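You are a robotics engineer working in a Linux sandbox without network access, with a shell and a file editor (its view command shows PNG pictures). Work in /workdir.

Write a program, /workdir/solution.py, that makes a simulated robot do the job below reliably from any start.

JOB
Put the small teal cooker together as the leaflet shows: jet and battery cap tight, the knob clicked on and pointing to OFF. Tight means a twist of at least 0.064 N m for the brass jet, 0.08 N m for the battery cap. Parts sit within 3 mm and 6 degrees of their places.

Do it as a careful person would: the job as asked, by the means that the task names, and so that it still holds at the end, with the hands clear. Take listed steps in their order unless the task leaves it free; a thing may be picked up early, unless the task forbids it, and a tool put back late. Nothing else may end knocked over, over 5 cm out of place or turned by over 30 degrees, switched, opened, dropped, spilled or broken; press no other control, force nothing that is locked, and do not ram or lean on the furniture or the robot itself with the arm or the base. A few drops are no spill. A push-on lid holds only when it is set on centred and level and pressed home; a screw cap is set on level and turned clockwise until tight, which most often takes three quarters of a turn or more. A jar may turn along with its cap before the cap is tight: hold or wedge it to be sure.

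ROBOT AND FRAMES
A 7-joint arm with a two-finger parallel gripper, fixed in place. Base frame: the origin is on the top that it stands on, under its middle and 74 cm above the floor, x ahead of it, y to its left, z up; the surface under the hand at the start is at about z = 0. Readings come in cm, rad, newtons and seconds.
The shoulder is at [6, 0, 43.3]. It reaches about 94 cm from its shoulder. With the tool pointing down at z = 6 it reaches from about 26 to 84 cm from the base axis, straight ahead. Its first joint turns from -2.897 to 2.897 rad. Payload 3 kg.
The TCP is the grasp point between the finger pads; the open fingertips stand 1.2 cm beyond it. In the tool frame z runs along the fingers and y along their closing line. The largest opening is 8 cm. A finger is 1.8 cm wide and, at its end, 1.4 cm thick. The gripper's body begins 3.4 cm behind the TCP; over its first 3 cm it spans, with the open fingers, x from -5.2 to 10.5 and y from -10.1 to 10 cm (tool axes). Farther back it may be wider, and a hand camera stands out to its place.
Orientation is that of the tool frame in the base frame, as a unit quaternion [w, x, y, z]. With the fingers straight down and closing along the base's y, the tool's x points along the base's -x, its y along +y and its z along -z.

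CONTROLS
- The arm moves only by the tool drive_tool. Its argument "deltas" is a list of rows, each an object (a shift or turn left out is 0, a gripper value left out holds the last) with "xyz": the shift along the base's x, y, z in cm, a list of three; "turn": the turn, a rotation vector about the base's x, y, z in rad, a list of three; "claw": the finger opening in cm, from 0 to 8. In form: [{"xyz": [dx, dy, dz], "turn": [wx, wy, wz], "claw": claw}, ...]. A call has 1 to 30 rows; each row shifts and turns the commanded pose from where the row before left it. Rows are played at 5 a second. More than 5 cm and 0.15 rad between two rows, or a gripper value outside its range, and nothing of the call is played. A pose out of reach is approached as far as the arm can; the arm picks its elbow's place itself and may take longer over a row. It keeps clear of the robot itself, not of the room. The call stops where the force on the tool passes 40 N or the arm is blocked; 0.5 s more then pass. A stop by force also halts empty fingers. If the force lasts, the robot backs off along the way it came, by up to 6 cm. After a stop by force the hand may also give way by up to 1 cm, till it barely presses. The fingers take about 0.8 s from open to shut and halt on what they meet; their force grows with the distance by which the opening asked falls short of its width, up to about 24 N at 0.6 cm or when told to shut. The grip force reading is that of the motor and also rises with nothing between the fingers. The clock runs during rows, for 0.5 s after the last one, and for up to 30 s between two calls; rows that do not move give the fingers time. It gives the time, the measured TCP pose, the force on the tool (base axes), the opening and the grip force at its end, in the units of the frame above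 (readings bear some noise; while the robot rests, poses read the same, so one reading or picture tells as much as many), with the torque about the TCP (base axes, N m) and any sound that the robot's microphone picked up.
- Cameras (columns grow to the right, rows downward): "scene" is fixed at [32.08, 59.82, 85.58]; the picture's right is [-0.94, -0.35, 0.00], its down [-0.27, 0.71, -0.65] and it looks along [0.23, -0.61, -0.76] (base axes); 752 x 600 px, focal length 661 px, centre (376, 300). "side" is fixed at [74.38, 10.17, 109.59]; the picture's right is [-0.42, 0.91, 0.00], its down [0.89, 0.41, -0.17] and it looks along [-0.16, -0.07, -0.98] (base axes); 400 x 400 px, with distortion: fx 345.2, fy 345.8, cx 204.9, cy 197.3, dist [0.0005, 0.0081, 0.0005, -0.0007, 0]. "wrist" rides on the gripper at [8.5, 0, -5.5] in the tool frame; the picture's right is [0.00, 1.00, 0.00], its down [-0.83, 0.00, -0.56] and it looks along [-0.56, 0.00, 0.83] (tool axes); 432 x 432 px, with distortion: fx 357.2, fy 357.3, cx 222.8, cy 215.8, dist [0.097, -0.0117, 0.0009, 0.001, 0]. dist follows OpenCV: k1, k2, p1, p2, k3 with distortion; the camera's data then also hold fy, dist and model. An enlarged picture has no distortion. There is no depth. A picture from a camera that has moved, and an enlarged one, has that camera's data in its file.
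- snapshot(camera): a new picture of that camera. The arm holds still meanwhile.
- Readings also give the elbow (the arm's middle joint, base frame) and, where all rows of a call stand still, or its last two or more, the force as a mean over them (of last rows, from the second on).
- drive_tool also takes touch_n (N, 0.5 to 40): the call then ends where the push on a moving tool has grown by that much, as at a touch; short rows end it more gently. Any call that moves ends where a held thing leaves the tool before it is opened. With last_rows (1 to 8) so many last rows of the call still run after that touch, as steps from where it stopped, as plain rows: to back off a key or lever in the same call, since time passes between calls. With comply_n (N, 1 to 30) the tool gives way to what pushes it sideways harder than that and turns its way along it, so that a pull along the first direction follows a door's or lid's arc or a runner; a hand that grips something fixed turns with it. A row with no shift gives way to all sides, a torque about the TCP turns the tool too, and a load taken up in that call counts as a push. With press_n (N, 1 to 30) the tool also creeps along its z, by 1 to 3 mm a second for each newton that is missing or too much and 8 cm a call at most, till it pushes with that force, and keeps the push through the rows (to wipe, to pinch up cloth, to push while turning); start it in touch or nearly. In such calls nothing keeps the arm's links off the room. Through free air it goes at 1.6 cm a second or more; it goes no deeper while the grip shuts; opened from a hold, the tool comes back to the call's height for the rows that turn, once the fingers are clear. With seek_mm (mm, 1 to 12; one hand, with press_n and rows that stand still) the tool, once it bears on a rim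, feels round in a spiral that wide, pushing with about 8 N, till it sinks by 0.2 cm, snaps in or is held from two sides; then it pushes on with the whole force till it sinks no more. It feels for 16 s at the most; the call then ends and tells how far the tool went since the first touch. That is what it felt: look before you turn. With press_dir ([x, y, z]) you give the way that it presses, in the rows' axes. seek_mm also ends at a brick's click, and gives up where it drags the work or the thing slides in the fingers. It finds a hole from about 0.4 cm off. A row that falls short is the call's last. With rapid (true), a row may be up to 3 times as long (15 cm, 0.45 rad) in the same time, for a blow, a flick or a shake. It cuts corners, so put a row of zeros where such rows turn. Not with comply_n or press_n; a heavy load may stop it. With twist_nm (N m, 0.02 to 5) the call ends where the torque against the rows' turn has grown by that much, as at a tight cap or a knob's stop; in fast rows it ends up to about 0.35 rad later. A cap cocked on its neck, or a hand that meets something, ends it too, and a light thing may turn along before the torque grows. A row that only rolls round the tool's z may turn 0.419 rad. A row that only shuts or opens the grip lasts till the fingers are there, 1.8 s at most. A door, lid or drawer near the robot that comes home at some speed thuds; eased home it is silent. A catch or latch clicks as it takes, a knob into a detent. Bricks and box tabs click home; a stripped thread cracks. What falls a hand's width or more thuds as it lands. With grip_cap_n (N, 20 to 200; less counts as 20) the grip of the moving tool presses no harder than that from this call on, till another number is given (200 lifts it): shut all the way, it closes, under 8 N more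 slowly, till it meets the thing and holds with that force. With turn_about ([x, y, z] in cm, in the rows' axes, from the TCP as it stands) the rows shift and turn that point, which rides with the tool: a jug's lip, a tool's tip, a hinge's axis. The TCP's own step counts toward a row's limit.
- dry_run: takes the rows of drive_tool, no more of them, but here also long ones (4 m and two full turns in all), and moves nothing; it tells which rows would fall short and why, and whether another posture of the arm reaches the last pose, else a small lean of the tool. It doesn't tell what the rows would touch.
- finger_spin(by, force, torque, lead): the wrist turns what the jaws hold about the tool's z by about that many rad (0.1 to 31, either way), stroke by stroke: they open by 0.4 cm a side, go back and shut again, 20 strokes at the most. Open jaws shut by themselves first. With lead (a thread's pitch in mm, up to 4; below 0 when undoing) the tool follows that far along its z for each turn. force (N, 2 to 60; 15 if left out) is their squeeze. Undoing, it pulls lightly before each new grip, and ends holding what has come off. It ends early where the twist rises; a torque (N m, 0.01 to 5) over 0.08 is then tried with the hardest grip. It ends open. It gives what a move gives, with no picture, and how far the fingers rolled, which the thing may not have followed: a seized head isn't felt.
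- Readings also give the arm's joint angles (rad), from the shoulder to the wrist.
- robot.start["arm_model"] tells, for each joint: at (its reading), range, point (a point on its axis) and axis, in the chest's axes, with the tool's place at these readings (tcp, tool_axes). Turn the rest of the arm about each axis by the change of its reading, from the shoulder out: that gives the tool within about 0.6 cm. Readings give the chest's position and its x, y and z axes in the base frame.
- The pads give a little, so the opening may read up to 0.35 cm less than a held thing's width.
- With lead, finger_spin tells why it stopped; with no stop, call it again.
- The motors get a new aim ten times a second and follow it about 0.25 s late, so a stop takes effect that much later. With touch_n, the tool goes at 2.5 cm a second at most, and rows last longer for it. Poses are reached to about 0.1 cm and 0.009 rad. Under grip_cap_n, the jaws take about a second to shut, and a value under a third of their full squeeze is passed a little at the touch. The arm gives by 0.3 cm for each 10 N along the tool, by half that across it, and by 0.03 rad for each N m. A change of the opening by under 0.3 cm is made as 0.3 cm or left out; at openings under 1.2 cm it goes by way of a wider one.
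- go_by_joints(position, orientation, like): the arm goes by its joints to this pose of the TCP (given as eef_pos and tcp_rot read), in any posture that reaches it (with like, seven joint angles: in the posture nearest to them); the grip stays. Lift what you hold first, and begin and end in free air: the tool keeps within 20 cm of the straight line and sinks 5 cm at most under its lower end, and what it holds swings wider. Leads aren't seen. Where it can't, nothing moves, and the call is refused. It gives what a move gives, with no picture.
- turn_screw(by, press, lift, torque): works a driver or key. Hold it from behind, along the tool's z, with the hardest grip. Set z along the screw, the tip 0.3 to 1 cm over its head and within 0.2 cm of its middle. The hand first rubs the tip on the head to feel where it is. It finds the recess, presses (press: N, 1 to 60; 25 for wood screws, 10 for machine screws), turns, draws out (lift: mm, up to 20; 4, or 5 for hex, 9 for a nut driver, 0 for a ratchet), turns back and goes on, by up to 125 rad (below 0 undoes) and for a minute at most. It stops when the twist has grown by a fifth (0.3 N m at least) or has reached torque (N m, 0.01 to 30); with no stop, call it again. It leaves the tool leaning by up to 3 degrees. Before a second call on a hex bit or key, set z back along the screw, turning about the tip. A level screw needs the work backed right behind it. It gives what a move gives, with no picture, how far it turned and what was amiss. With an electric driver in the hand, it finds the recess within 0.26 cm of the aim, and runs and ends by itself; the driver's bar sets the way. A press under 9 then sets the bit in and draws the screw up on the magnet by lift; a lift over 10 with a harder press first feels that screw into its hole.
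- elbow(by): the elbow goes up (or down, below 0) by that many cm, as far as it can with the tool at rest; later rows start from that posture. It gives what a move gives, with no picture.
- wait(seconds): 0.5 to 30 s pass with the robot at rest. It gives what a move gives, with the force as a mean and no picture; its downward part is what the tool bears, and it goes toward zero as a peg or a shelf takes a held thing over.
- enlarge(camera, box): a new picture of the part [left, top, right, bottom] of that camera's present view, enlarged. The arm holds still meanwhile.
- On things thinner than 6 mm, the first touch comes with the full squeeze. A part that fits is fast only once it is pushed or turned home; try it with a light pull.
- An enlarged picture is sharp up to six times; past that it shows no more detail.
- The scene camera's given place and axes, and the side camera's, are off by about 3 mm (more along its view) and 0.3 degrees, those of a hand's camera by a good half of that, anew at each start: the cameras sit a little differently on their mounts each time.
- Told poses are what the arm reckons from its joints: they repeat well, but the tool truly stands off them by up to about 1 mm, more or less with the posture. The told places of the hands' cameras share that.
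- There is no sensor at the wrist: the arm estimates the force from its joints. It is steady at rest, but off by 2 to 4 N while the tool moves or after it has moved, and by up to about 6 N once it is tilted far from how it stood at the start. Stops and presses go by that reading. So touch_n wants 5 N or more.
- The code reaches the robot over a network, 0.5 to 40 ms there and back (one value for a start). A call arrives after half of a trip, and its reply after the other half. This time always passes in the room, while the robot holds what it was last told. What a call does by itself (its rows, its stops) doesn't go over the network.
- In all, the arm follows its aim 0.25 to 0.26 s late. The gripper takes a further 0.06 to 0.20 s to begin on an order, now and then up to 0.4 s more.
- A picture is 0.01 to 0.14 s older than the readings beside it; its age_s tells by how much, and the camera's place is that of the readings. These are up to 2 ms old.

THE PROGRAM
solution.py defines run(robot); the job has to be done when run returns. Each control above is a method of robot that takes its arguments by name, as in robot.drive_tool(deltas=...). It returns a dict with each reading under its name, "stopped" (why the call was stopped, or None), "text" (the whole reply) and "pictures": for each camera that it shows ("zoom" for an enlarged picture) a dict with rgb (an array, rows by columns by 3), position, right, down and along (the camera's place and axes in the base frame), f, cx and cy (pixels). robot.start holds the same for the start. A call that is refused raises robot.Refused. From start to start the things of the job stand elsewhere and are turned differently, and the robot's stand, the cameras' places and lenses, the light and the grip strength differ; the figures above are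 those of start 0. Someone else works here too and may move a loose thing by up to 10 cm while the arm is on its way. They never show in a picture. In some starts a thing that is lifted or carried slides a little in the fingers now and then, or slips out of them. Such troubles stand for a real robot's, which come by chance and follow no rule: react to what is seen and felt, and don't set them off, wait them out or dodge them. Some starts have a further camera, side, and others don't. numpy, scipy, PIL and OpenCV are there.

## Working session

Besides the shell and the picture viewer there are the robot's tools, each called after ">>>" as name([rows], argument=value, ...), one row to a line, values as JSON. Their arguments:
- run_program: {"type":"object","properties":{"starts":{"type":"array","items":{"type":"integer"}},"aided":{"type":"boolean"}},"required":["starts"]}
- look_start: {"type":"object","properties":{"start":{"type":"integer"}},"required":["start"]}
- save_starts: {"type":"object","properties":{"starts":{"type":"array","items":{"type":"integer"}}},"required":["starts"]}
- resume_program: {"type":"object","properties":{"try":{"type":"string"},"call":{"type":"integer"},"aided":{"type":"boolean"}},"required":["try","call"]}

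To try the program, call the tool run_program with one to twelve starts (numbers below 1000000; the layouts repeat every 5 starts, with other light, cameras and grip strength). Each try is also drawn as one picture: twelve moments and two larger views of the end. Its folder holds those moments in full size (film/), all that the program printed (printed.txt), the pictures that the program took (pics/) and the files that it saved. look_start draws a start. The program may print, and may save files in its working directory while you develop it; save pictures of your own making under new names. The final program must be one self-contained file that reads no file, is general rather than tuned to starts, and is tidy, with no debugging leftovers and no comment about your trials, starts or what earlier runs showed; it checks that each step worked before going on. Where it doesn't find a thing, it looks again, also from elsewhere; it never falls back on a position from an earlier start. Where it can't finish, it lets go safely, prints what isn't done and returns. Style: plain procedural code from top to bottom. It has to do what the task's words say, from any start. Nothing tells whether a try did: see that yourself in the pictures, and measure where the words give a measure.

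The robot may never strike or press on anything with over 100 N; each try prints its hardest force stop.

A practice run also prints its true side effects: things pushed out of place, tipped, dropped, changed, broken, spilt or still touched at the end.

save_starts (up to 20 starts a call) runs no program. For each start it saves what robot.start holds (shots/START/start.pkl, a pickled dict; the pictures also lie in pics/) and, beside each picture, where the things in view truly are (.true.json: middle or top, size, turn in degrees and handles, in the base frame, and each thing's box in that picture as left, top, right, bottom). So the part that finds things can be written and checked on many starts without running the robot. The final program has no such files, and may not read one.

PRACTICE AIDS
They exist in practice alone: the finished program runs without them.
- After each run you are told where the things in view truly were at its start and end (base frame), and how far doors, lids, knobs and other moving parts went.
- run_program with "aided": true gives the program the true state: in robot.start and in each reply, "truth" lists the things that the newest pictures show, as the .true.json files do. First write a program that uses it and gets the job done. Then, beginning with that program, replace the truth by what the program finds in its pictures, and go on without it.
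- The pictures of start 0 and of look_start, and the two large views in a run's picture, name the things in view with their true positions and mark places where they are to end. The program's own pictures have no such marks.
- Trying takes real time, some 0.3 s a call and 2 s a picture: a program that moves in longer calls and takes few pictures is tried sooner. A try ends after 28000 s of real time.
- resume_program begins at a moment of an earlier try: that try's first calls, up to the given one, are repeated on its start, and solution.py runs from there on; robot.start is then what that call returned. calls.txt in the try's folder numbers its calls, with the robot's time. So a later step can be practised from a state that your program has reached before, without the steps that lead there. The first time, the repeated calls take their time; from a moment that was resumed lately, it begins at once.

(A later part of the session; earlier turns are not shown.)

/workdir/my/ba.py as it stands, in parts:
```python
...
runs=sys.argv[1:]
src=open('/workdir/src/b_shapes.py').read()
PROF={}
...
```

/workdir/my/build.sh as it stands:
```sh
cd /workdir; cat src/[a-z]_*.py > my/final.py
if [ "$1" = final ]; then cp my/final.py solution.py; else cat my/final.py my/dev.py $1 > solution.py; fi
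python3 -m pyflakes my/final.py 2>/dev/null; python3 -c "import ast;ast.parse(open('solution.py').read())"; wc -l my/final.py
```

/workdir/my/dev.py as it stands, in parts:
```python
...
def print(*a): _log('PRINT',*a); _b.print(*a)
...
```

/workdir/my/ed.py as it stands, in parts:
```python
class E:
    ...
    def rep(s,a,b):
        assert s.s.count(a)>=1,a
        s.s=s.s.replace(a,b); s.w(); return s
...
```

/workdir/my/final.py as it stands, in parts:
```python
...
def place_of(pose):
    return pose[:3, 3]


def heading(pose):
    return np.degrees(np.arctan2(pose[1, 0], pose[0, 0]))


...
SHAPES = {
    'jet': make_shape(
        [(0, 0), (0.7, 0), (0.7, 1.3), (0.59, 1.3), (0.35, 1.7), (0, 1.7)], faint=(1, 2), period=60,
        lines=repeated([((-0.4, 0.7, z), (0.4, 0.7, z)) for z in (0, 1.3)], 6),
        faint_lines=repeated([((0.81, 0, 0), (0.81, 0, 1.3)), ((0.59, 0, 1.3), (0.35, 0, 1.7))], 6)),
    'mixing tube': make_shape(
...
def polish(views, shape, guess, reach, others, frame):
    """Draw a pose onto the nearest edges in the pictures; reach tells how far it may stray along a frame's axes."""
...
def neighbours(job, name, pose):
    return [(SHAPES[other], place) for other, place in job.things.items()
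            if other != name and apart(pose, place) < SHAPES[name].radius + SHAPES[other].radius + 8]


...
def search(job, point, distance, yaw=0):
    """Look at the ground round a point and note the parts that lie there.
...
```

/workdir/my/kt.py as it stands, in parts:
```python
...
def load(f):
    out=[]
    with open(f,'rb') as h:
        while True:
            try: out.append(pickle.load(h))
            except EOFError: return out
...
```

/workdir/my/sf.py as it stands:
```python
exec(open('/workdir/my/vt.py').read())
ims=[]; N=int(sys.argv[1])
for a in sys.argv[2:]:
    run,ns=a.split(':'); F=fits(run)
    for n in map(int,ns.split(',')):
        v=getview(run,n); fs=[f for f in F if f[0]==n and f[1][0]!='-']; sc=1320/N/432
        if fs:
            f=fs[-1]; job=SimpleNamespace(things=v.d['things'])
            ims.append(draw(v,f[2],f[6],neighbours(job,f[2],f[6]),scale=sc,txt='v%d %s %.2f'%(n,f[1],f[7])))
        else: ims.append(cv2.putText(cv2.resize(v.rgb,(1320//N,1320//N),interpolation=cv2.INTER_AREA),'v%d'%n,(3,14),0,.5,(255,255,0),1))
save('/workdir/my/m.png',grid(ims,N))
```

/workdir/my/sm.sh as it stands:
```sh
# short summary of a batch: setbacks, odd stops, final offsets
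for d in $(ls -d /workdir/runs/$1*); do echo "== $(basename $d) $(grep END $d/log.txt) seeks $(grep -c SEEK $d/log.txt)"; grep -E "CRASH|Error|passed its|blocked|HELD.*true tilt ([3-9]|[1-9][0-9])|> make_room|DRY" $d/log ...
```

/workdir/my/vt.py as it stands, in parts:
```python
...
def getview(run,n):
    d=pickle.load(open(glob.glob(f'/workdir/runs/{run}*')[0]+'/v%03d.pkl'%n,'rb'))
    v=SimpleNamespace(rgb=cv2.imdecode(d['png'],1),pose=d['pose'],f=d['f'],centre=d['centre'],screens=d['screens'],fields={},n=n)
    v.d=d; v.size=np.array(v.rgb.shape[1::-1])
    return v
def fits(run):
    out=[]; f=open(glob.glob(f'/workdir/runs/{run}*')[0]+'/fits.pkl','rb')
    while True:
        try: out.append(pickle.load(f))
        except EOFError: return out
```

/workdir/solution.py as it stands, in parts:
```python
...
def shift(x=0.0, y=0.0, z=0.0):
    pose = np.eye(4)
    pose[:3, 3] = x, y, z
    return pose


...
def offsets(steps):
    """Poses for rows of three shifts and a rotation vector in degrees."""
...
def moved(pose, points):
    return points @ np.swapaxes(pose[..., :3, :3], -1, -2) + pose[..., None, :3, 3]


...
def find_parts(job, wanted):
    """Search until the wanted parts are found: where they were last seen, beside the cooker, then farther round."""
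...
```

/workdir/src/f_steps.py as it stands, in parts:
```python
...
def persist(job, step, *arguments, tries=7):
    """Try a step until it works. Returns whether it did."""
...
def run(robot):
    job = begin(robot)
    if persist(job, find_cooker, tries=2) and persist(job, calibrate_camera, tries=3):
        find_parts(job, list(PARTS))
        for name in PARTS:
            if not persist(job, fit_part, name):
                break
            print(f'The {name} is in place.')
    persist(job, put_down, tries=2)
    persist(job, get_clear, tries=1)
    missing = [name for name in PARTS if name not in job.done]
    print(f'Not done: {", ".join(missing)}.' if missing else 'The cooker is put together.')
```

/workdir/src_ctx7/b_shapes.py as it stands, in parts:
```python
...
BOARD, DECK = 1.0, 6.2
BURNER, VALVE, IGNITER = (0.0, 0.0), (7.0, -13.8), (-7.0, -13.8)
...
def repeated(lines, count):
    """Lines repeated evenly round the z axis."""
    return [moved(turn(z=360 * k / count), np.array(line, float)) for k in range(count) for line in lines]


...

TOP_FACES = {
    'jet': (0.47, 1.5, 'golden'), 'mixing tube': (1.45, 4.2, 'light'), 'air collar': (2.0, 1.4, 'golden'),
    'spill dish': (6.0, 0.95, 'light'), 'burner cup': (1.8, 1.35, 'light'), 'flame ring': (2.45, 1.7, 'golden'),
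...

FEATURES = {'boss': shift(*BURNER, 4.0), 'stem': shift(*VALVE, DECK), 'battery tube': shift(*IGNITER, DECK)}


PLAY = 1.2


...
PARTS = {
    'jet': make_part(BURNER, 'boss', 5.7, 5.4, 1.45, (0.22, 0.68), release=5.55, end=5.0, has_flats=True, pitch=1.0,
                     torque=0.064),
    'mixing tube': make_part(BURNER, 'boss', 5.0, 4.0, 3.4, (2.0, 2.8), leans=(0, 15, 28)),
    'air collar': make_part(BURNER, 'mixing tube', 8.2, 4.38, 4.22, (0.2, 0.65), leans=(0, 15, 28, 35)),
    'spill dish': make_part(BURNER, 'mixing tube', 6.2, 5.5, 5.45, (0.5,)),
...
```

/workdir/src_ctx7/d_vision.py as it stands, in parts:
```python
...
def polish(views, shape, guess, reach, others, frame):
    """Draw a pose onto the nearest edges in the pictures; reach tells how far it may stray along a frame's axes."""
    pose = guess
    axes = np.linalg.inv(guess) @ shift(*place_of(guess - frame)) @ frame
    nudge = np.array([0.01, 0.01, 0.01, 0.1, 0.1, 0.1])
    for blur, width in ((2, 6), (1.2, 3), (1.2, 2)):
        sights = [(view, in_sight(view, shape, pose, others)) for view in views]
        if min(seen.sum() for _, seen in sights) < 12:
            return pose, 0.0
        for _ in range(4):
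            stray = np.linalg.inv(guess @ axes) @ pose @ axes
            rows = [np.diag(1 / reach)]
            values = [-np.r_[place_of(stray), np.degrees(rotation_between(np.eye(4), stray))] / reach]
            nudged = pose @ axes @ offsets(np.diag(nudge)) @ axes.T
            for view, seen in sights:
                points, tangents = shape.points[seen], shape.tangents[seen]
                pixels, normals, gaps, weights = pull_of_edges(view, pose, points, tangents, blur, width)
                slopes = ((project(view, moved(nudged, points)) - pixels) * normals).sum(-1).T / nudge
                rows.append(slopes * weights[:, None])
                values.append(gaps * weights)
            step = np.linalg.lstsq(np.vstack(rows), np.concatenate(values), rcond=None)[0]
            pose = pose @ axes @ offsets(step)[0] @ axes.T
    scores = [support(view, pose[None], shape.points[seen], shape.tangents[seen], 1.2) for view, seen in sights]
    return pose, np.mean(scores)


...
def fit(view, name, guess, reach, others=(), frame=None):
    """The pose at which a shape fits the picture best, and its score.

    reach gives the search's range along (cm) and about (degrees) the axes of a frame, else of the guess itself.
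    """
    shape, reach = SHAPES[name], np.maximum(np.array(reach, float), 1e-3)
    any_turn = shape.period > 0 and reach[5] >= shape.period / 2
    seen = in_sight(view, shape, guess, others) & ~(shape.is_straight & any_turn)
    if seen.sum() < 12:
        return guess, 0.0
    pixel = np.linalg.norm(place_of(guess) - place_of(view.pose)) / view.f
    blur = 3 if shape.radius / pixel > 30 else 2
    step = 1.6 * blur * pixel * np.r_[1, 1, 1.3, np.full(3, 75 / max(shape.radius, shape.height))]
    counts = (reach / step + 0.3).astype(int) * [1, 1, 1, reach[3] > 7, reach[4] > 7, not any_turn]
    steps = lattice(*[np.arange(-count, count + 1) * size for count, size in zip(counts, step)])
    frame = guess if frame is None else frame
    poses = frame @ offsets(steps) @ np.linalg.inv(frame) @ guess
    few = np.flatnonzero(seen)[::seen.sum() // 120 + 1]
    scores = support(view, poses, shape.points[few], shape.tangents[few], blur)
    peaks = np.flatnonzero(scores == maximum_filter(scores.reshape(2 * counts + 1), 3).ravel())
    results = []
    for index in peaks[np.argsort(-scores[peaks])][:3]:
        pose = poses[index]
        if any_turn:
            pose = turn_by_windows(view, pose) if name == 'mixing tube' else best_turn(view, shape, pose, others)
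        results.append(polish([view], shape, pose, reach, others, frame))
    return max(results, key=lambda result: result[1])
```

```bash
cd /workdir && sh my/sm.sh 048; for d in runs/048*; do echo "$(basename $d | cut -c5-) $(grep FINAL $d/log.txt | sed -E 's/.*FINAL//; s/,z[0-9.]+,t0,y-?[0-9]+//g; s/ batt.* rest/ rest/')"; done; grep -E "FIT.*(pot rest|spill dish)|rest err|PRINT|SEEK" runs/048_start72/log.txt | tail -22 | sed -E 's/J \[[^]]*\]//; s/ t [0-9.]+//' | cut -c1-170
```

```text
== 048_start59 379 661 END real 1217 cpu 65 seeks 1
148 277 HELD spill dish err [-0.00 -0.12 0.49] true tilt 3 est tilt 2.2 change [0.00 -0.06 0.01]
== 048_start62 371 649 END real 1178 cpu 64 seeks 0
== 048_start63 379 660 END real 1154 cpu 66 seeks 2
147 280 HELD spill dish err [-0.00 -0.02 0.39] true tilt 3 est tilt 0.2 change [0.00 -0.00 0.00]
== 048_start67 377 662 END real 1192 cpu 64 seeks 2
== 048_start68 370 643 END real 1168 cpu 65 seeks 0
== 048_start70 376 662 END real 1230 cpu 66 seeks 1
344 615 . drive_tool 1  [53.32 5.11 11.05] F [-2.5 2.1 1.2] op 0.0  heard: snap STOP stopped in row 1: the force on the tool passe
366 646 HELD pot rest err [0.34 -0.32 1.43] true tilt 8 est tilt 7.9 change [-0.96 0.01 -0.67]
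== 048_start72 405 739 END real 1355 cpu 126 seeks 2
181 364 HELD burner cup err [-0.14 0.04 0.48] true tilt 4 est tilt 3.2 change [-0.07 -0.09 -0.07]
== 048_start76 395 655 END real 1235 cpu 68 seeks 1
225 357 DRY would fall short: row 14, 15 (row 14: the arm would meet the robot's body; short by 0.4 cm and 0.0 rad; no clear postu
226 357 DRY would fall short: row 14, 15 (row 14: the arm would meet the robot's body; short by 0.4 cm and 0.0 rad; no clear postu
226 357 > make_room battery
364 611 . drive_tool 1  [40.68 -33.53 11.10] F [1.3 3.1 0.2] op 0.0  heard: snap STOP stopped in row 1: the force on the tool pass
== 048_start79 394 694 END real 1253 cpu 89 seeks 0
== 048_start80 395 699 END real 1193 cpu 86 seeks 1
start59  yaw 89.0 jet(0.0,0.0) tube(0.0,0.0) coll(0.0,0.0) dish(0.0,-0.1) cup(0.0,0.0) ring(0.0,-0.1) disc(-0.1,-0.1) rest(0.0,-0.2)
start62  yaw 136.0 jet(0.0,0.0) tube(0.0,0.0) coll(0.1,0.0) dish(0.1,0.0) cup(0.1,0.0) ring(0.1,0.0) disc(0.1,0.0) rest(0.1,-0.1)
start63  yaw 140.0 jet(0.0,0.0) tube(0.1,0.0) coll(0.1,0.0) dish(0.0,-0.1) cup(0.1,-0.1) ring(0.1,-0.1) disc(0.1,-0.1) rest(0.0,-0.1)
start67  yaw 136.0 jet(0.0,0.0) tube(0.0,-0.1) coll(-0.1,-0.1) dish(-0.1,-0.1) cup(0.0,-0.1) ring(0.0,-0.1) disc(0.1,-0.1) rest(0.0,-0.1)
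start68  yaw 140.0 jet(0.0,0.0) tube(0.1,0.0) coll(0.1,-0.1) dish(0.1,0.0) cup(0.1,0.0) ring(0.2,0.0) disc(0.2,-0.1) rest(0.2,-0.1)
start70  yaw 136.0 jet(0.0,0.0) tube(0.1,0.0) coll(0.1,0.0) dish(0.0,0.0) cup(0.0,0.0) ring(0.0,-0.1) disc(0.1,-0.2) rest(0.1,0.0)
start72  yaw 136.0 jet(0.0,0.0) tube(0.1,0.0) coll(0.1,0.0) dish(0.1,0.0) cup(0.1,-0.1) ring(0.1,-0.1) disc(0.1,0.0) rest(-0.1,0.1)
start76  yaw 87.0 jet(0.0,0.0) tube(0.0,0.0) coll(0.0,0.0) dish(0.0,0.0) cup(-0.1,0.0) ring(0.0,0.0) disc(0.0,0.0) rest(0.0,0.1)
start79  yaw 89.0 jet(0.0,0.0) tube(-0.1,0.1) coll(-0.1,0.0) dish(-0.1,0.1) cup(-0.1,0.1) ring(-0.1,0.1) disc(-0.1,0.1) rest(-0.1,0.1)
start80  yaw 136.0 jet(0.0,0.0) tube(0.0,0.0) coll(0.0,-0.1) dish(-0.1,0.0) cup(0.0,-0.1) ring(-0.1,-0.1) disc(-0.1,0.0) rest(-0.1,-0.1)
238 432 PRINT The burner disc is in place.
262 465 PRINT The battery is in place.
281 494 . drive_tool 5 SEEK [62.40 -4.08 9.45] F [3.0 -0.5 0.5] op 2.81   STOP stopped in row 5: it sank and bears again, or is held from two sides; 
303 598 PRINT The battery cap is in place.
326 632 PRINT The dial ring is in place.
366 678 PRINT The knob is in place.
370 684 FIT v111 reach_for |pot rest| s 0.63 [65.89 -30.87 1.01] yaw -44.3 tilt 0.0 d [0.00 0.03 -0.00] TRUE err [-0.11 -0.07 0.01] tilt 0 yaw 136.0
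373 689 FIT v112 reach_for |pot rest| s 0.62 [65.92 -30.85 1.01] yaw -44.4 tilt 0.0 d [0.01 0.03 0.00] TRUE err [-0.08 -0.05 0.01] tilt 0 yaw 136.0
380 702 FIT v113 carry_to_cooker |spill dish| s 0.34 [47.88 -9.52 5.50] yaw 6.0 tilt 0.2 d [0.01 -0.28 -0.00] TRUE err [-0.02 -0.32 -0.00] tilt 0 yaw 145.0
381 702 FIT v114 measure_grip |pot rest| s 0.59 [49.01 -10.41 11.25] yaw 136.0 tilt 0.5 d [-0.17 0.01 -0.62] TRUE err [0.01 -0.01 0.15] tilt 0 yaw -44.0
381 702 HELD pot rest err [0.14 -0.14 0.27] true tilt 0 est tilt 0.5 change [-0.36 0.01 -0.49]
385 710 FIT v115 measure_grip |pot rest| s 0.51 [47.77 -9.35 6.41] yaw 136.1 tilt 0.8 d [0.22 -0.03 -0.17] TRUE err [-0.03 0.05 0.31] tilt 1 yaw -44.0
385 710 HELD pot rest err [0.14 -0.10 0.48] true tilt 1 est tilt 0.2 change [0.00 -0.03 0.00]
386 717 . drive_tool 5 SEEK [51.24 -12.64 13.18] F [1.4 -0.7 -4.9] op 0.57   STOP stopped in row 5: it sank and bears again, or is held from two sides; 
387 717 FIT v116 measure_grip |pot rest| s 0.52 [47.71 -9.09 6.26] yaw 134.7 tilt 0.1 d [0.14 0.03 -0.19] TRUE err [0.01 0.01 0.06] tilt 0 yaw -45.0
387 717 HELD pot rest err [0.10 -0.09 0.26] true tilt 0 est tilt 0.2 change [-0.00 0.03 -0.00]
392 722 FIT v117 inspect |pot rest| s 0.61 [47.69 -9.06 6.16] yaw 134.8 tilt 0.4 d [0.46 -0.20 -0.04] TRUE err [-0.01 0.04 -0.04] tilt 0 yaw -45.0
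395 725 FIT v118 inspect |pot rest| s 0.63 [47.69 -9.06 6.17] yaw 134.7 tilt 0.4 d [0.46 -0.19 -0.03] TRUE err [-0.01 0.04 -0.03] tilt 0 yaw -45.0
395 725 PRINT Setback: the pot rest does not lie as it should.
404 737 FIT v122 inspect |pot rest| s 0.61 [47.70 -9.16 6.22] yaw 134.8 tilt 0.2 d [-0.06 0.08 0.02] TRUE err [-0.00 -0.06 0.02] tilt 0 yaw -45.0
404 737 PRINT The pot rest is in place.
405 739 PRINT The cooker is put together.
```

```bash
cd /workdir && export OMP_NUM_THREADS=1 && grep -h "carry_to_cooker |spill dish|" runs/048*/log.txt | sed -E 's/.* s ([0-9.]+) .*TRUE err \[([^]]*)\].*/\1 \2/' | awk '{printf "%s(%s,%s) ", $1,$2,$3}'; echo; grep -h "carry_to_cooker |spill dish|" runs/04[67]*/log.txt | sed -E 's/.* s ([0-9.]+) .*TRUE err \[([^]]*)\].*/\1 \2/' | awk '{printf "%s(%s,%s) ", $1,$2,$3}'; python3 my/sf.py 2 048_start72:113,114
```

```text
0.64(-0.02,-0.11) 0.79(-0.02,-0.11) 0.78(-0.02,-0.14) 0.54(-0.03,0.07) 0.73(0.06,-0.00) 0.78(0.07,-0.01) 0.83(0.08,-0.01) 0.56(-0.05,-0.09) 0.67(0.04,-0.03) 0.75(0.04,-0.01) 0.77(0.06,-0.01) 0.55(0.00,-0.01) 0.70(0.02,-0.06) 0.75(0.02,-0.06) 0.79(0.01,-0.05) 0.54(0.02,-0.03) 0.65(-0.01,-0.05) 0.79(-0.05,-0.04) 0.78(-0.03,-0.01) 0.57(-0.08,-0.06) 0.62(0.05,-0.05) 0.79(0.02,-0.03) 0.81(0.04,-0.04) 0.56(0.01,-0.01) 0.64(-0.08,-0.06) 0.77(-0.09,-0.07) 0.81(-0.08,-0.06) 0.34(-0.02,-0.32) 0.64(0.03,0.07) 0.81(0.02,0.06) 0.78(0.03,0.09) 0.53(-0.11,0.15) 0.66(0.08,-0.02) 0.80(0.07,-0.02) 0.79(0.07,-0.02) 0.54(-0.01,0.04) 0.71(-0.03,-0.14) 0.76(-0.04,-0.15) 0.81(-0.05,-0.17) 0.54(-0.13,-0.06) 
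0.53(-0.07,0.16) 0.55(0.05,-0.04) 0.52(-0.02,0.02) 0.57(-0.06,0.03) 0.57(-0.05,-0.01) 0.55(-0.07,0.08) 0.54(-0.10,0.15) 0.51(-0.05,-0.03) 0.41(-0.06,-0.02) 0.55(0.04,-0.07) 0.58(-0.04,-0.10) 0.56(-0.06,-0.03) 0.57(-0.04,-0.03) 0.54(-0.12,-0.04) 0.55(-0.01,-0.02) 0.56(0.08,0.06) 0.58(0.07,-0.02) 0.56(-0.15,-0.11) 0.61(0.03,0.06) 0.54(-0.18,0.01) 0.58(0.01,0.00) 0.56(-0.02,0.02) 0.54(-0.21,0.04) 0.56(-0.12,0.01) 
```

View /workdir/my/m.png

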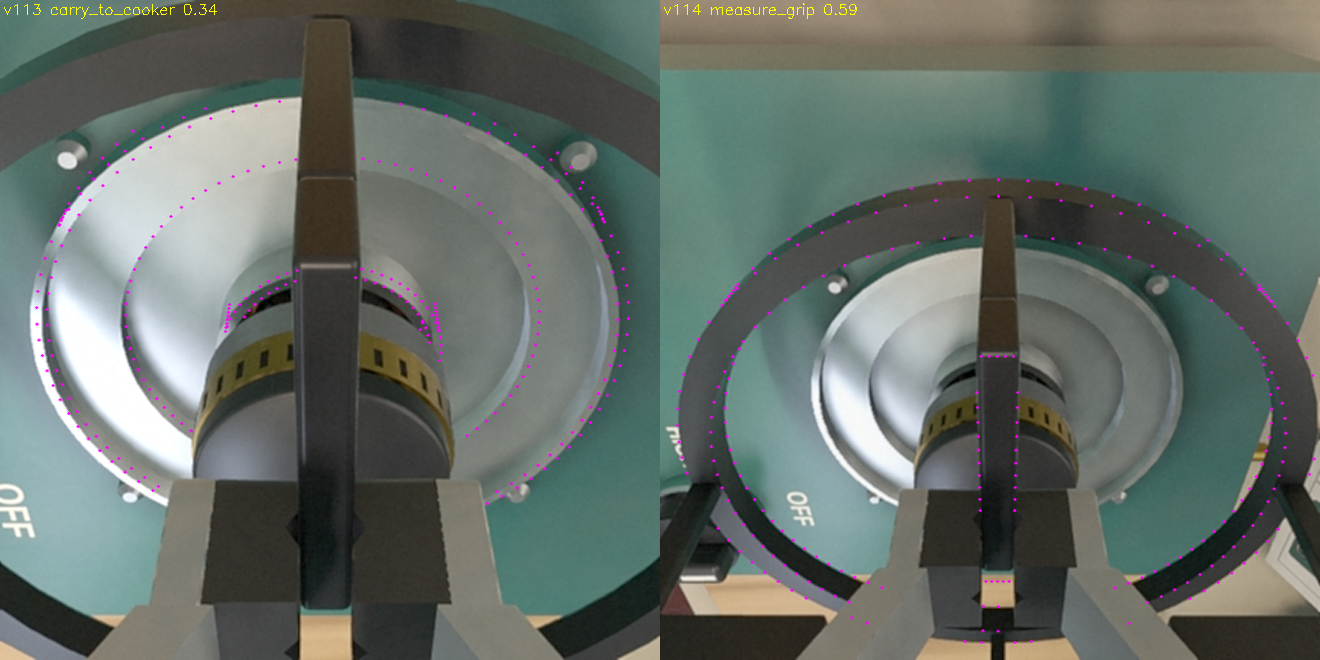

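```bash
cd /workdir && export OMP_NUM_THREADS=1 && cat my/tf.py | head -40
```

```text
exec(open('/workdir/my/vt.py').read())
B=pickle.load(open('my/ba.pkl','rb')); rng=np.random.default_rng(0); R={}; t=time.time()
for run,n,name,cam,pose in B:
    v=getview(run,n); v.pose=cam
    yaw=[heading(f[6]) for f in fits(run) if f[0]==n and f[2]==name][0]
    for zr in (.1,.6):
        g=pose@shift(*rng.uniform(-.5,.5,2),rng.uniform(-1,1)*zr*.7)@turn(z=yaw+rng.uniform(-5,5))
        p,s=fit(v,name,g,[.8,.8,zr,.1,.1,10*bool(SHAPES[name].period)]); d=p[:3,3]-pose[:3,3]
        R.setdefault((name,zr),[]).append([np.hypot(*d[:2]),d[2],s])
for name in SHAPES:
    if (name,.1) in R:
        a,b=np.array(R[name,.1]),np.array(R[name,.6])
        print('%-13s n %d | xy med %.2f max %.2f smin %.2f | free z: xy med %.2f max %.2f dz mean %.2f sd %.2f max %.2f'%(name,len(a),np.median(a[:,0]),a[:,0].max(),a[:,2].min(),np.median(b[:,0]),b[:,0].max(),b[:,1].mean(),b[:,1].std(),abs(b[:,1]).max()))
print(time.time()-t)
```

```bash
cd /workdir && export OMP_NUM_THREADS=1 && cat my/vt.py && cat > my/pg.py <<'EOF'
exec(open('/workdir/my/vt.py').read())
import glob,re,os
tot=0
for d in sorted(sum([glob.glob('runs/%s*'%p) for p in sys.argv[1:]],[])):
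    run=os.path.basename(d); L=[l for l in open(d+'/log.txt') if ' FIT ' in l or ' fit ' in l]
    F=list(fits(run)); assert len(F)==len(L),(len(F),len(L))
    for (n,who,name,guess,reach,piv,pose,s),l in zip(F,L):
        if who[0]=='-' or who=='closeup': continue
        sh=SHAPES[name]; reach=np.maximum(np.array(reach,float),1e-3)
        v=getview(run,n); raw=pickle.load(open(d+'/v%03d.pkl'%n,'rb'))
        job=SimpleNamespace(things=raw['things'])
        p,s2=polish([v],sh,guess,reach,neighbours(job,name,guess),guess if piv is None else piv); tot+=1
        dd=place_of(p-pose)
        if s2>s and np.linalg.norm(dd)>.07:
            m=re.search(r'TRUE err \[([^]]*)\]',l); e=np.array(m.group(1).split(),float) if m else np.full(3,np.nan)
            print(run[-2:],n,who[:7],name,'s %.2f>%.2f'%(s,s2),'err',e.round(2),'>',(e+dd).round(2),'dyaw %.0f'%(heading(p)-heading(pose)))
print(tot)
EOF
(python3 my/pg.py 048 > my/pg1.txt 2>&1 &  python3 my/pg.py 047 > my/pg2.txt 2>&1; wait); wc -l my/pg?.txt; cat my/pg1.txt my/pg2.txt | head -50
```

```text
import sys; sys.path.insert(0,'/workdir/my')
from lib import load,truth,save,grid
import pickle,glob,json,time
for f in sorted(glob.glob('/workdir/src/[a-z]_*.py')): exec(open(f).read())
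np.set_printoptions(precision=2,suppress=True,linewidth=160)
def mkview(p,corr=np.eye(4)):
    pose=np.eye(4); pose[:3,:3]=np.column_stack([p['right'],p['down'],p['along']]); pose[:3,3]=p['position']
    return SimpleNamespace(rgb=p['rgb'],pose=pose@corr,f=p['f'],centre=np.array([p['cx'],p['cy']]),fields={},screens=[],size=np.array(p['rgb'].shape[1::-1]))
def draw(view,name,pose,others=(),scale=1,txt=''):
    im=cv2.resize(view.rgb,None,fx=scale,fy=scale,interpolation=cv2.INTER_CUBIC); im=(255*(im/255.)**0.7).astype(np.uint8)
    s=SHAPES[name]; seen=in_sight(view,s,pose,others)
    for u in project(view,moved(pose,s.points[seen]))*scale: cv2.circle(im,(int(u[0]*16-8),int(u[1]*16-8)),14,(255,0,255),-1,cv2.LINE_AA,4)
    cv2.putText(im,txt,(3,14),0,0.5,(255,255,0),1); return im
FULL={'jet':'brass jet','mixing tube':'mixing tube','air collar':'copper air collar','spill dish':'spill dish','burner cup':'burner cup','flame ring':'brass flame ring','burner disc':'black burner disc','battery':'spark battery','battery cap':'battery cap','dial ring':'chrome dial ring','knob':'pointer knob','pot rest':'black pot rest'}
def getview(run,n):
    d=pickle.load(open(glob.glob(f'/workdir/runs/{run}*')[0]+'/v%03d.pkl'%n,'rb'))
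    v=SimpleNamespace(rgb=cv2.imdecode(d['png'],1),pose=d['pose'],f=d['f'],centre=d['centre'],screens=d['screens'],fields={},n=n)
    v.d=d; v.size=np.array(v.rgb.shape[1::-1])
    return v
def fits(run):
    out=[]; f=open(glob.glob(f'/workdir/runs/{run}*')[0]+'/fits.pkl','rb')
    while True:
        try: out.append(pickle.load(f))
        except EOFError: return out
  19 my/pg1.txt
  25 my/pg2.txt
  44 total
59 55 inspect spill dish s 0.53>0.58 err [-0.11 -0.04  0.17] > [-0.01 -0.13  0.01] dyaw -0
62 71 measure burner disc s 0.60>0.64 err [ 0.08 -0.11 -0.02] > [ 0.01 -0.09  0.03] dyaw -0
62 78 inspect battery s 0.54>0.57 err [ 0.05  0.17 -0.13] > [-0.07  0.    0.26] dyaw -0
63 60 measure burner cup s 0.31>0.36 err [ 0.09  0.04 -0.2 ] > [-0.13  0.05  0.23] dyaw -0
63 79 measure battery s 0.67>0.67 err [ 0.02 -0.03 -0.22] > [-0.01  0.02 -0.09] dyaw -0
67 76 measure battery s 0.68>0.69 err [ 0.06  0.01 -0.22] > [ 0.09  0.02 -0.15] dyaw 0
67 83 measure battery cap s 0.44>0.46 err [ 0.02 -0.04 -0.16] > [-0.06 -0.03  0.04] dyaw -0
68 76 measure battery s 0.70>0.74 err [ 0.02  0.01 -0.2 ] > [-0.    0.01  0.03] dyaw -0
68 78 inspect battery s 0.50>0.55 err [ 0.11  0.11 -0.15] > [-0.05 -0.08  0.27] dyaw -0
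70 50 measure spill dish s 0.43>0.65 err [ 0.29 -0.1  -0.05] > [ 0.03 -0.07 -0.03] dyaw -0
70 76 measure battery s 0.69>0.71 err [-0.02 -0.   -0.17] > [-0.01 -0.   -0.09] dyaw -0
70 77 measure battery s 0.78>0.78 err [-0.07 -0.08  0.16] > [-0.01 -0.04  0.13] dyaw -0
72 86 inspect battery s 0.50>0.52 err [ 0.14  0.15 -0.11] > [-0.04 -0.05  0.32] dyaw 0
72 113 carry_t spill dish s 0.34>0.58 err [-0.02 -0.32 -0.  ] > [-0.05 -0.04 -0.01] dyaw 0
76 70 reach_f burner disc s 0.51>0.56 err [ 0.05 -0.03 -0.  ] > [-0.05  0.04 -0.  ] dyaw -0
80 74 reach_f burner disc s 0.46>0.48 err [ 0.04 -0.08 -0.01] > [-0.08 -0.1  -0.01] dyaw -0
80 85 measure battery s 0.67>0.73 err [-0.06 -0.1  -0.23] > [-0.19 -0.2  -0.06] dyaw 0
80 86 inspect battery s 0.49>0.51 err [ 0.19  0.14 -0.2 ] > [-0.06 -0.11  0.3 ] dyaw 0
918
70 55 measure spill dish s 0.52>0.56 err [ 0.24  0.13 -0.41] > [ 0.13 -0.05 -0.12] dyaw 0
70 81 inspect battery s 0.54>0.54 err [-0.04 -0.16  0.1 ] > [ 0.02 -0.13  0.05] dyaw 0
71 77 measure battery s 0.67>0.71 err [-0.08 -0.15 -0.09] > [ 0.02 -0.16  0.01] dyaw 0
71 78 measure battery s 0.74>0.75 err [-0.01 -0.24  0.16] > [ 0.01 -0.22 -0.04] dyaw 0
72 76 measure burner disc s 0.66>0.66 err [ 0.02  0.   -0.15] > [-0.04  0.01 -0.09] dyaw 0
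72 82 measure battery s 0.72>0.76 err [-0.08 -0.05 -0.2 ] > [-0.08 -0.03  0.04] dyaw -0
73 75 measure battery s 0.73>0.78 err [-0.    0.05 -0.22] > [0.   0.04 0.05] dyaw -0
74 75 reach_f burner disc s 0.50>0.56 err [ 0.12  0.01 -0.  ] > [ 0.01  0.07 -0.  ] dyaw -0
74 82 reach_f burner disc s 0.46>0.56 err [ 0.01  0.16 -0.01] > [-0.05  0.12 -0.01] dyaw -0
75 70 measure burner disc s 0.60>0.62 err [-0.19  0.03  0.18] > [ 0.04 -0.07 -0.  ] dyaw 0
75 76 inspect battery s 0.52>0.52 err [-0.04 -0.07  0.13] > [-0.03 -0.06  0.37] dyaw -0
76 71 measure burner disc s 0.51>0.66 err [-0.04  0.22  0.05] > [ 0.04  0.06 -0.1 ] dyaw 0
76 78 measure battery s 0.71>0.77 err [-0.06  0.02 -0.19] > [-0.07  0.04  0.08] dyaw -0
76 79 measure battery s 0.73>0.77 err [-0.05  0.03 -0.17] > [-0.07  0.04  0.09] dyaw -0
77 74 measure burner disc s 0.56>0.56 err [-0.03 -0.06 -0.12] > [-0.09 -0.05 -0.04] dyaw -0
77 75 inspect burner disc s 0.71>0.71 err [-0.   -0.04 -0.15] > [-0.05 -0.03 -0.09] dyaw -0
77 79 measure battery s 0.69>0.71 err [ 0.11  0.03 -0.35] > [-0.02 -0.   -0.16] dyaw -0
78 58 measure spill dish s 0.41>0.60 err [ 0.02 -0.21  0.23] > [-0.02 -0.05  0.52] dyaw -0
78 83 measure battery s 0.66>0.67 err [-0.02 -0.02 -0.22] > [-0.03 -0.03 -0.14] dyaw -0
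80 74 measure battery s 0.69>0.73 err [ 0.   -0.03 -0.18] > [ 0.01 -0.03 -0.09] dyaw 0
80 75 inspect battery s 0.52>0.53 err [-0.28 -0.22  0.28] > [-0.12 -0.08  0.35] dyaw 0
81 76 measure battery s 0.71>0.79 err [-0.07 -0.09 -0.33] > [-0.08 -0.11 -0.  ] dyaw 0
81 77 measure battery s 0.72>0.74 err [-0.02  0.04 -0.25] > [-0.01  0.04 -0.15] dyaw 0
81 78 inspect battery s 0.55>0.56 err [-0.01  0.1  -0.05] > [-0.07  0.09 -0.  ] dyaw 0
1088
```

```bash
cd /workdir/my && cat > e.py <<'EOF'
from ed import E
E('d_vision.py').rep('''    for index in peaks[np.argsort(-scores[peaks])][:3]:
        pose = poses[index]
        if any_turn:''', '''    for pose in [guess, *poses[peaks[np.argsort(-scores[peaks])][:3]]]:
        if any_turn:''')
E('d_vision.py').rep('''    nudge = np.array([0.01, 0.01, 0.01, 0.1, 0.1, 0.1])
''', '''    probes = np.array([0.01, 0.01, 0.01, 0.1, 0.1, 0.1])
''')
E('d_vision.py').rep('''            nudged = pose @ axes @ offsets(np.diag(nudge)) @ axes.T
''', '''            probed = pose @ axes @ offsets(np.diag(probes)) @ axes.T
''')
E('d_vision.py').rep('''moved(nudged, points)) - pixels) * normals).sum(-1).T / nudge
''', '''moved(probed, points)) - pixels) * normals).sum(-1).T / probes
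''')
E('b_shapes.py').rep('''FEATURES = {'boss': shift(*BURNER, 4.0), 'stem': shift(*VALVE, DECK), 'battery tube': shift(*IGNITER, DECK)}


PLAY = 1.2
''', '''FEATURES = {'boss': shift(*BURNER, 4.0), 'stem': shift(*VALVE, DECK), 'battery tube': shift(*IGNITER, DECK)}
PLAY = 1.2  # by how much the open jaws are wider than a part
''')
E('b_shapes.py').rep('''TOP_FACES = {
''', '''# Radius, height and tone of a ring on each part's upper face.
TOP_FACES = {
''')
E('f_steps.py').rep('''        find_parts(job, list(PARTS))
        for name''', '''        persist(job, find_parts, list(PARTS), tries=2)
        for name''')
EOF
python3 e.py && cd .. && sh my/build.sh final && awk 'length>120{print FILENAME": "FNR}' solution.py; python3 -m pyflakes solution.py; python3 -m pycodestyle --max-line-length=120 solution.py 2>&1 | head; grep -n "least_squares" solution.py; grep -n -i -E "truth|start [0-9]|earlier|trial|debug|open\(|pickle|layout" solution.py; grep -n "#" solution.py | cut -c1-130; python3 - <<'EOF'
import ast,re
s=open('/workdir/solution.py').read(); t=ast.parse(s)
for n in t.body:
    names=[n.name] if isinstance(n,(ast.FunctionDef,ast.ClassDef)) else [x.id for a in getattr(n,'targets',[]) for x in ast.walk(a) if isinstance(x,ast.Name)]
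    for k in names:
        if len(re.findall(r'\b'+k+r'\b',s))<2: print('unused',k)
EOF
```

```text
1593 my/final.py
python3.13: No module named pycodestyle
11:from scipy.optimize import least_squares
23:# ---------------------------------------------------------------------------------------------- poses
106:# ---------------------------------------------------------------------------------------------- shapes
207:# Radius, height and tone of a ring on each part's upper face.
217:PLAY = 1.2  # by how much the open jaws are wider than a part
252:# ---------------------------------------------------------------------------------------------- the arm
254:STIFFNESS = 22  # N for each cm by which the tool is held off its commanded pose
510:# ---------------------------------------------------------------------------------------------- fitting shapes
684:# ---------------------------------------------------------------------------------------------- looking
1105:# ---------------------------------------------------------------------------------------------- handling
unused run
python3.13: No module named pyflakes
```

```bash
cd /workdir && sed -i '/^from scipy.optimize import least_squares$/d' src/a_head.py && sh my/build.sh final && cat > my/lint.py <<'EOF'
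import ast,builtins,re
s=open('/workdir/solution.py').read(); t=ast.parse(s)
G=set(dir(builtins))
for n in t.body:
    if isinstance(n,(ast.FunctionDef,ast.ClassDef)):
        if n.name in G: print('dup',n.name)
        G.add(n.name)
    elif isinstance(n,(ast.Import,ast.ImportFrom)):
        for a in n.names:
            k=a.asname or a.name; G.add(k)
            if len(re.findall(r'\b'+k+r'\b',s))<2: print('unused import',k)
    elif isinstance(n,ast.Assign): G|={x.id for a in n.targets for x in ast.walk(a) if isinstance(x,ast.Name)}
for f in t.body:
    if isinstance(f,ast.FunctionDef):
        st={x.id for x in ast.walk(f) if isinstance(x,ast.Name) and isinstance(x.ctx,ast.Store)}|{x.arg for x in ast.walk(f) if isinstance(x,ast.arg)}|{x.name for x in ast.walk(f) if isinstance(x,ast.ExceptHandler) and x.name}
        ld={x.id for x in ast.walk(f) if isinstance(x,ast.Name) and isinstance(x.ctx,ast.Load)}
        for k in st-ld-{'_'}: print(f.name,'unused',k)
        for k in ld-st-G: print(f.name,'undefined',k)
        for k in st&G-set(dir(builtins)): print(f.name,'shadows',k)
L=s.split('\n')
for i,l in enumerate(L):
    if re.match(r'(def|class) ',l) and not(L[i-1]==''==L[i-2] or L[i-2].startswith('# --')): print('blank',i+1)
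    if l.startswith('# --') and not(L[i-1]==''==L[i-2] and L[i-3]!=''): print('blank',i+1)
    if l!=l.rstrip(): print('trail',i+1)
attrs=set(re.findall(r'\b(\w+)=',s))
for m in re.finditer(r'SimpleNamespace\((.*?)\)\n',s,re.S):
    for k in re.findall(r'(\w+)=',m.group(1)):
        if not re.search(r'\.'+k+r'\b',s): print('attr unused',k)
print(repr(s[-60:]))
EOF
python3 my/lint.py
```

```text
1592 my/final.py
repeated shadows line
attr unused axis
attr unused keepdims
attr unused axis
attr unused keepdims
"(missing)}.' if missing else 'The cooker is put together.')\n"
```

```bash
cd /workdir && sed -i 's/return \[moved(turn(z=360 \* k \/ count), np.array(line, float)) for k in range(count) for line in lines\]/return [moved(turn(z=360 * k \/ count), np.array(ends, float)) for k in range(count) for ends in lines]/' src/b_shapes.py && sh my/build.sh final && python3 my/lint.py | head -2; rm -rf src_ctx8; cp -r src src_ctx8; md5sum solution.py
```

```text
1592 my/final.py
attr unused axis
attr unused keepdims
3356603876b7d14a0eb69f5b891ba399  solution.py
```

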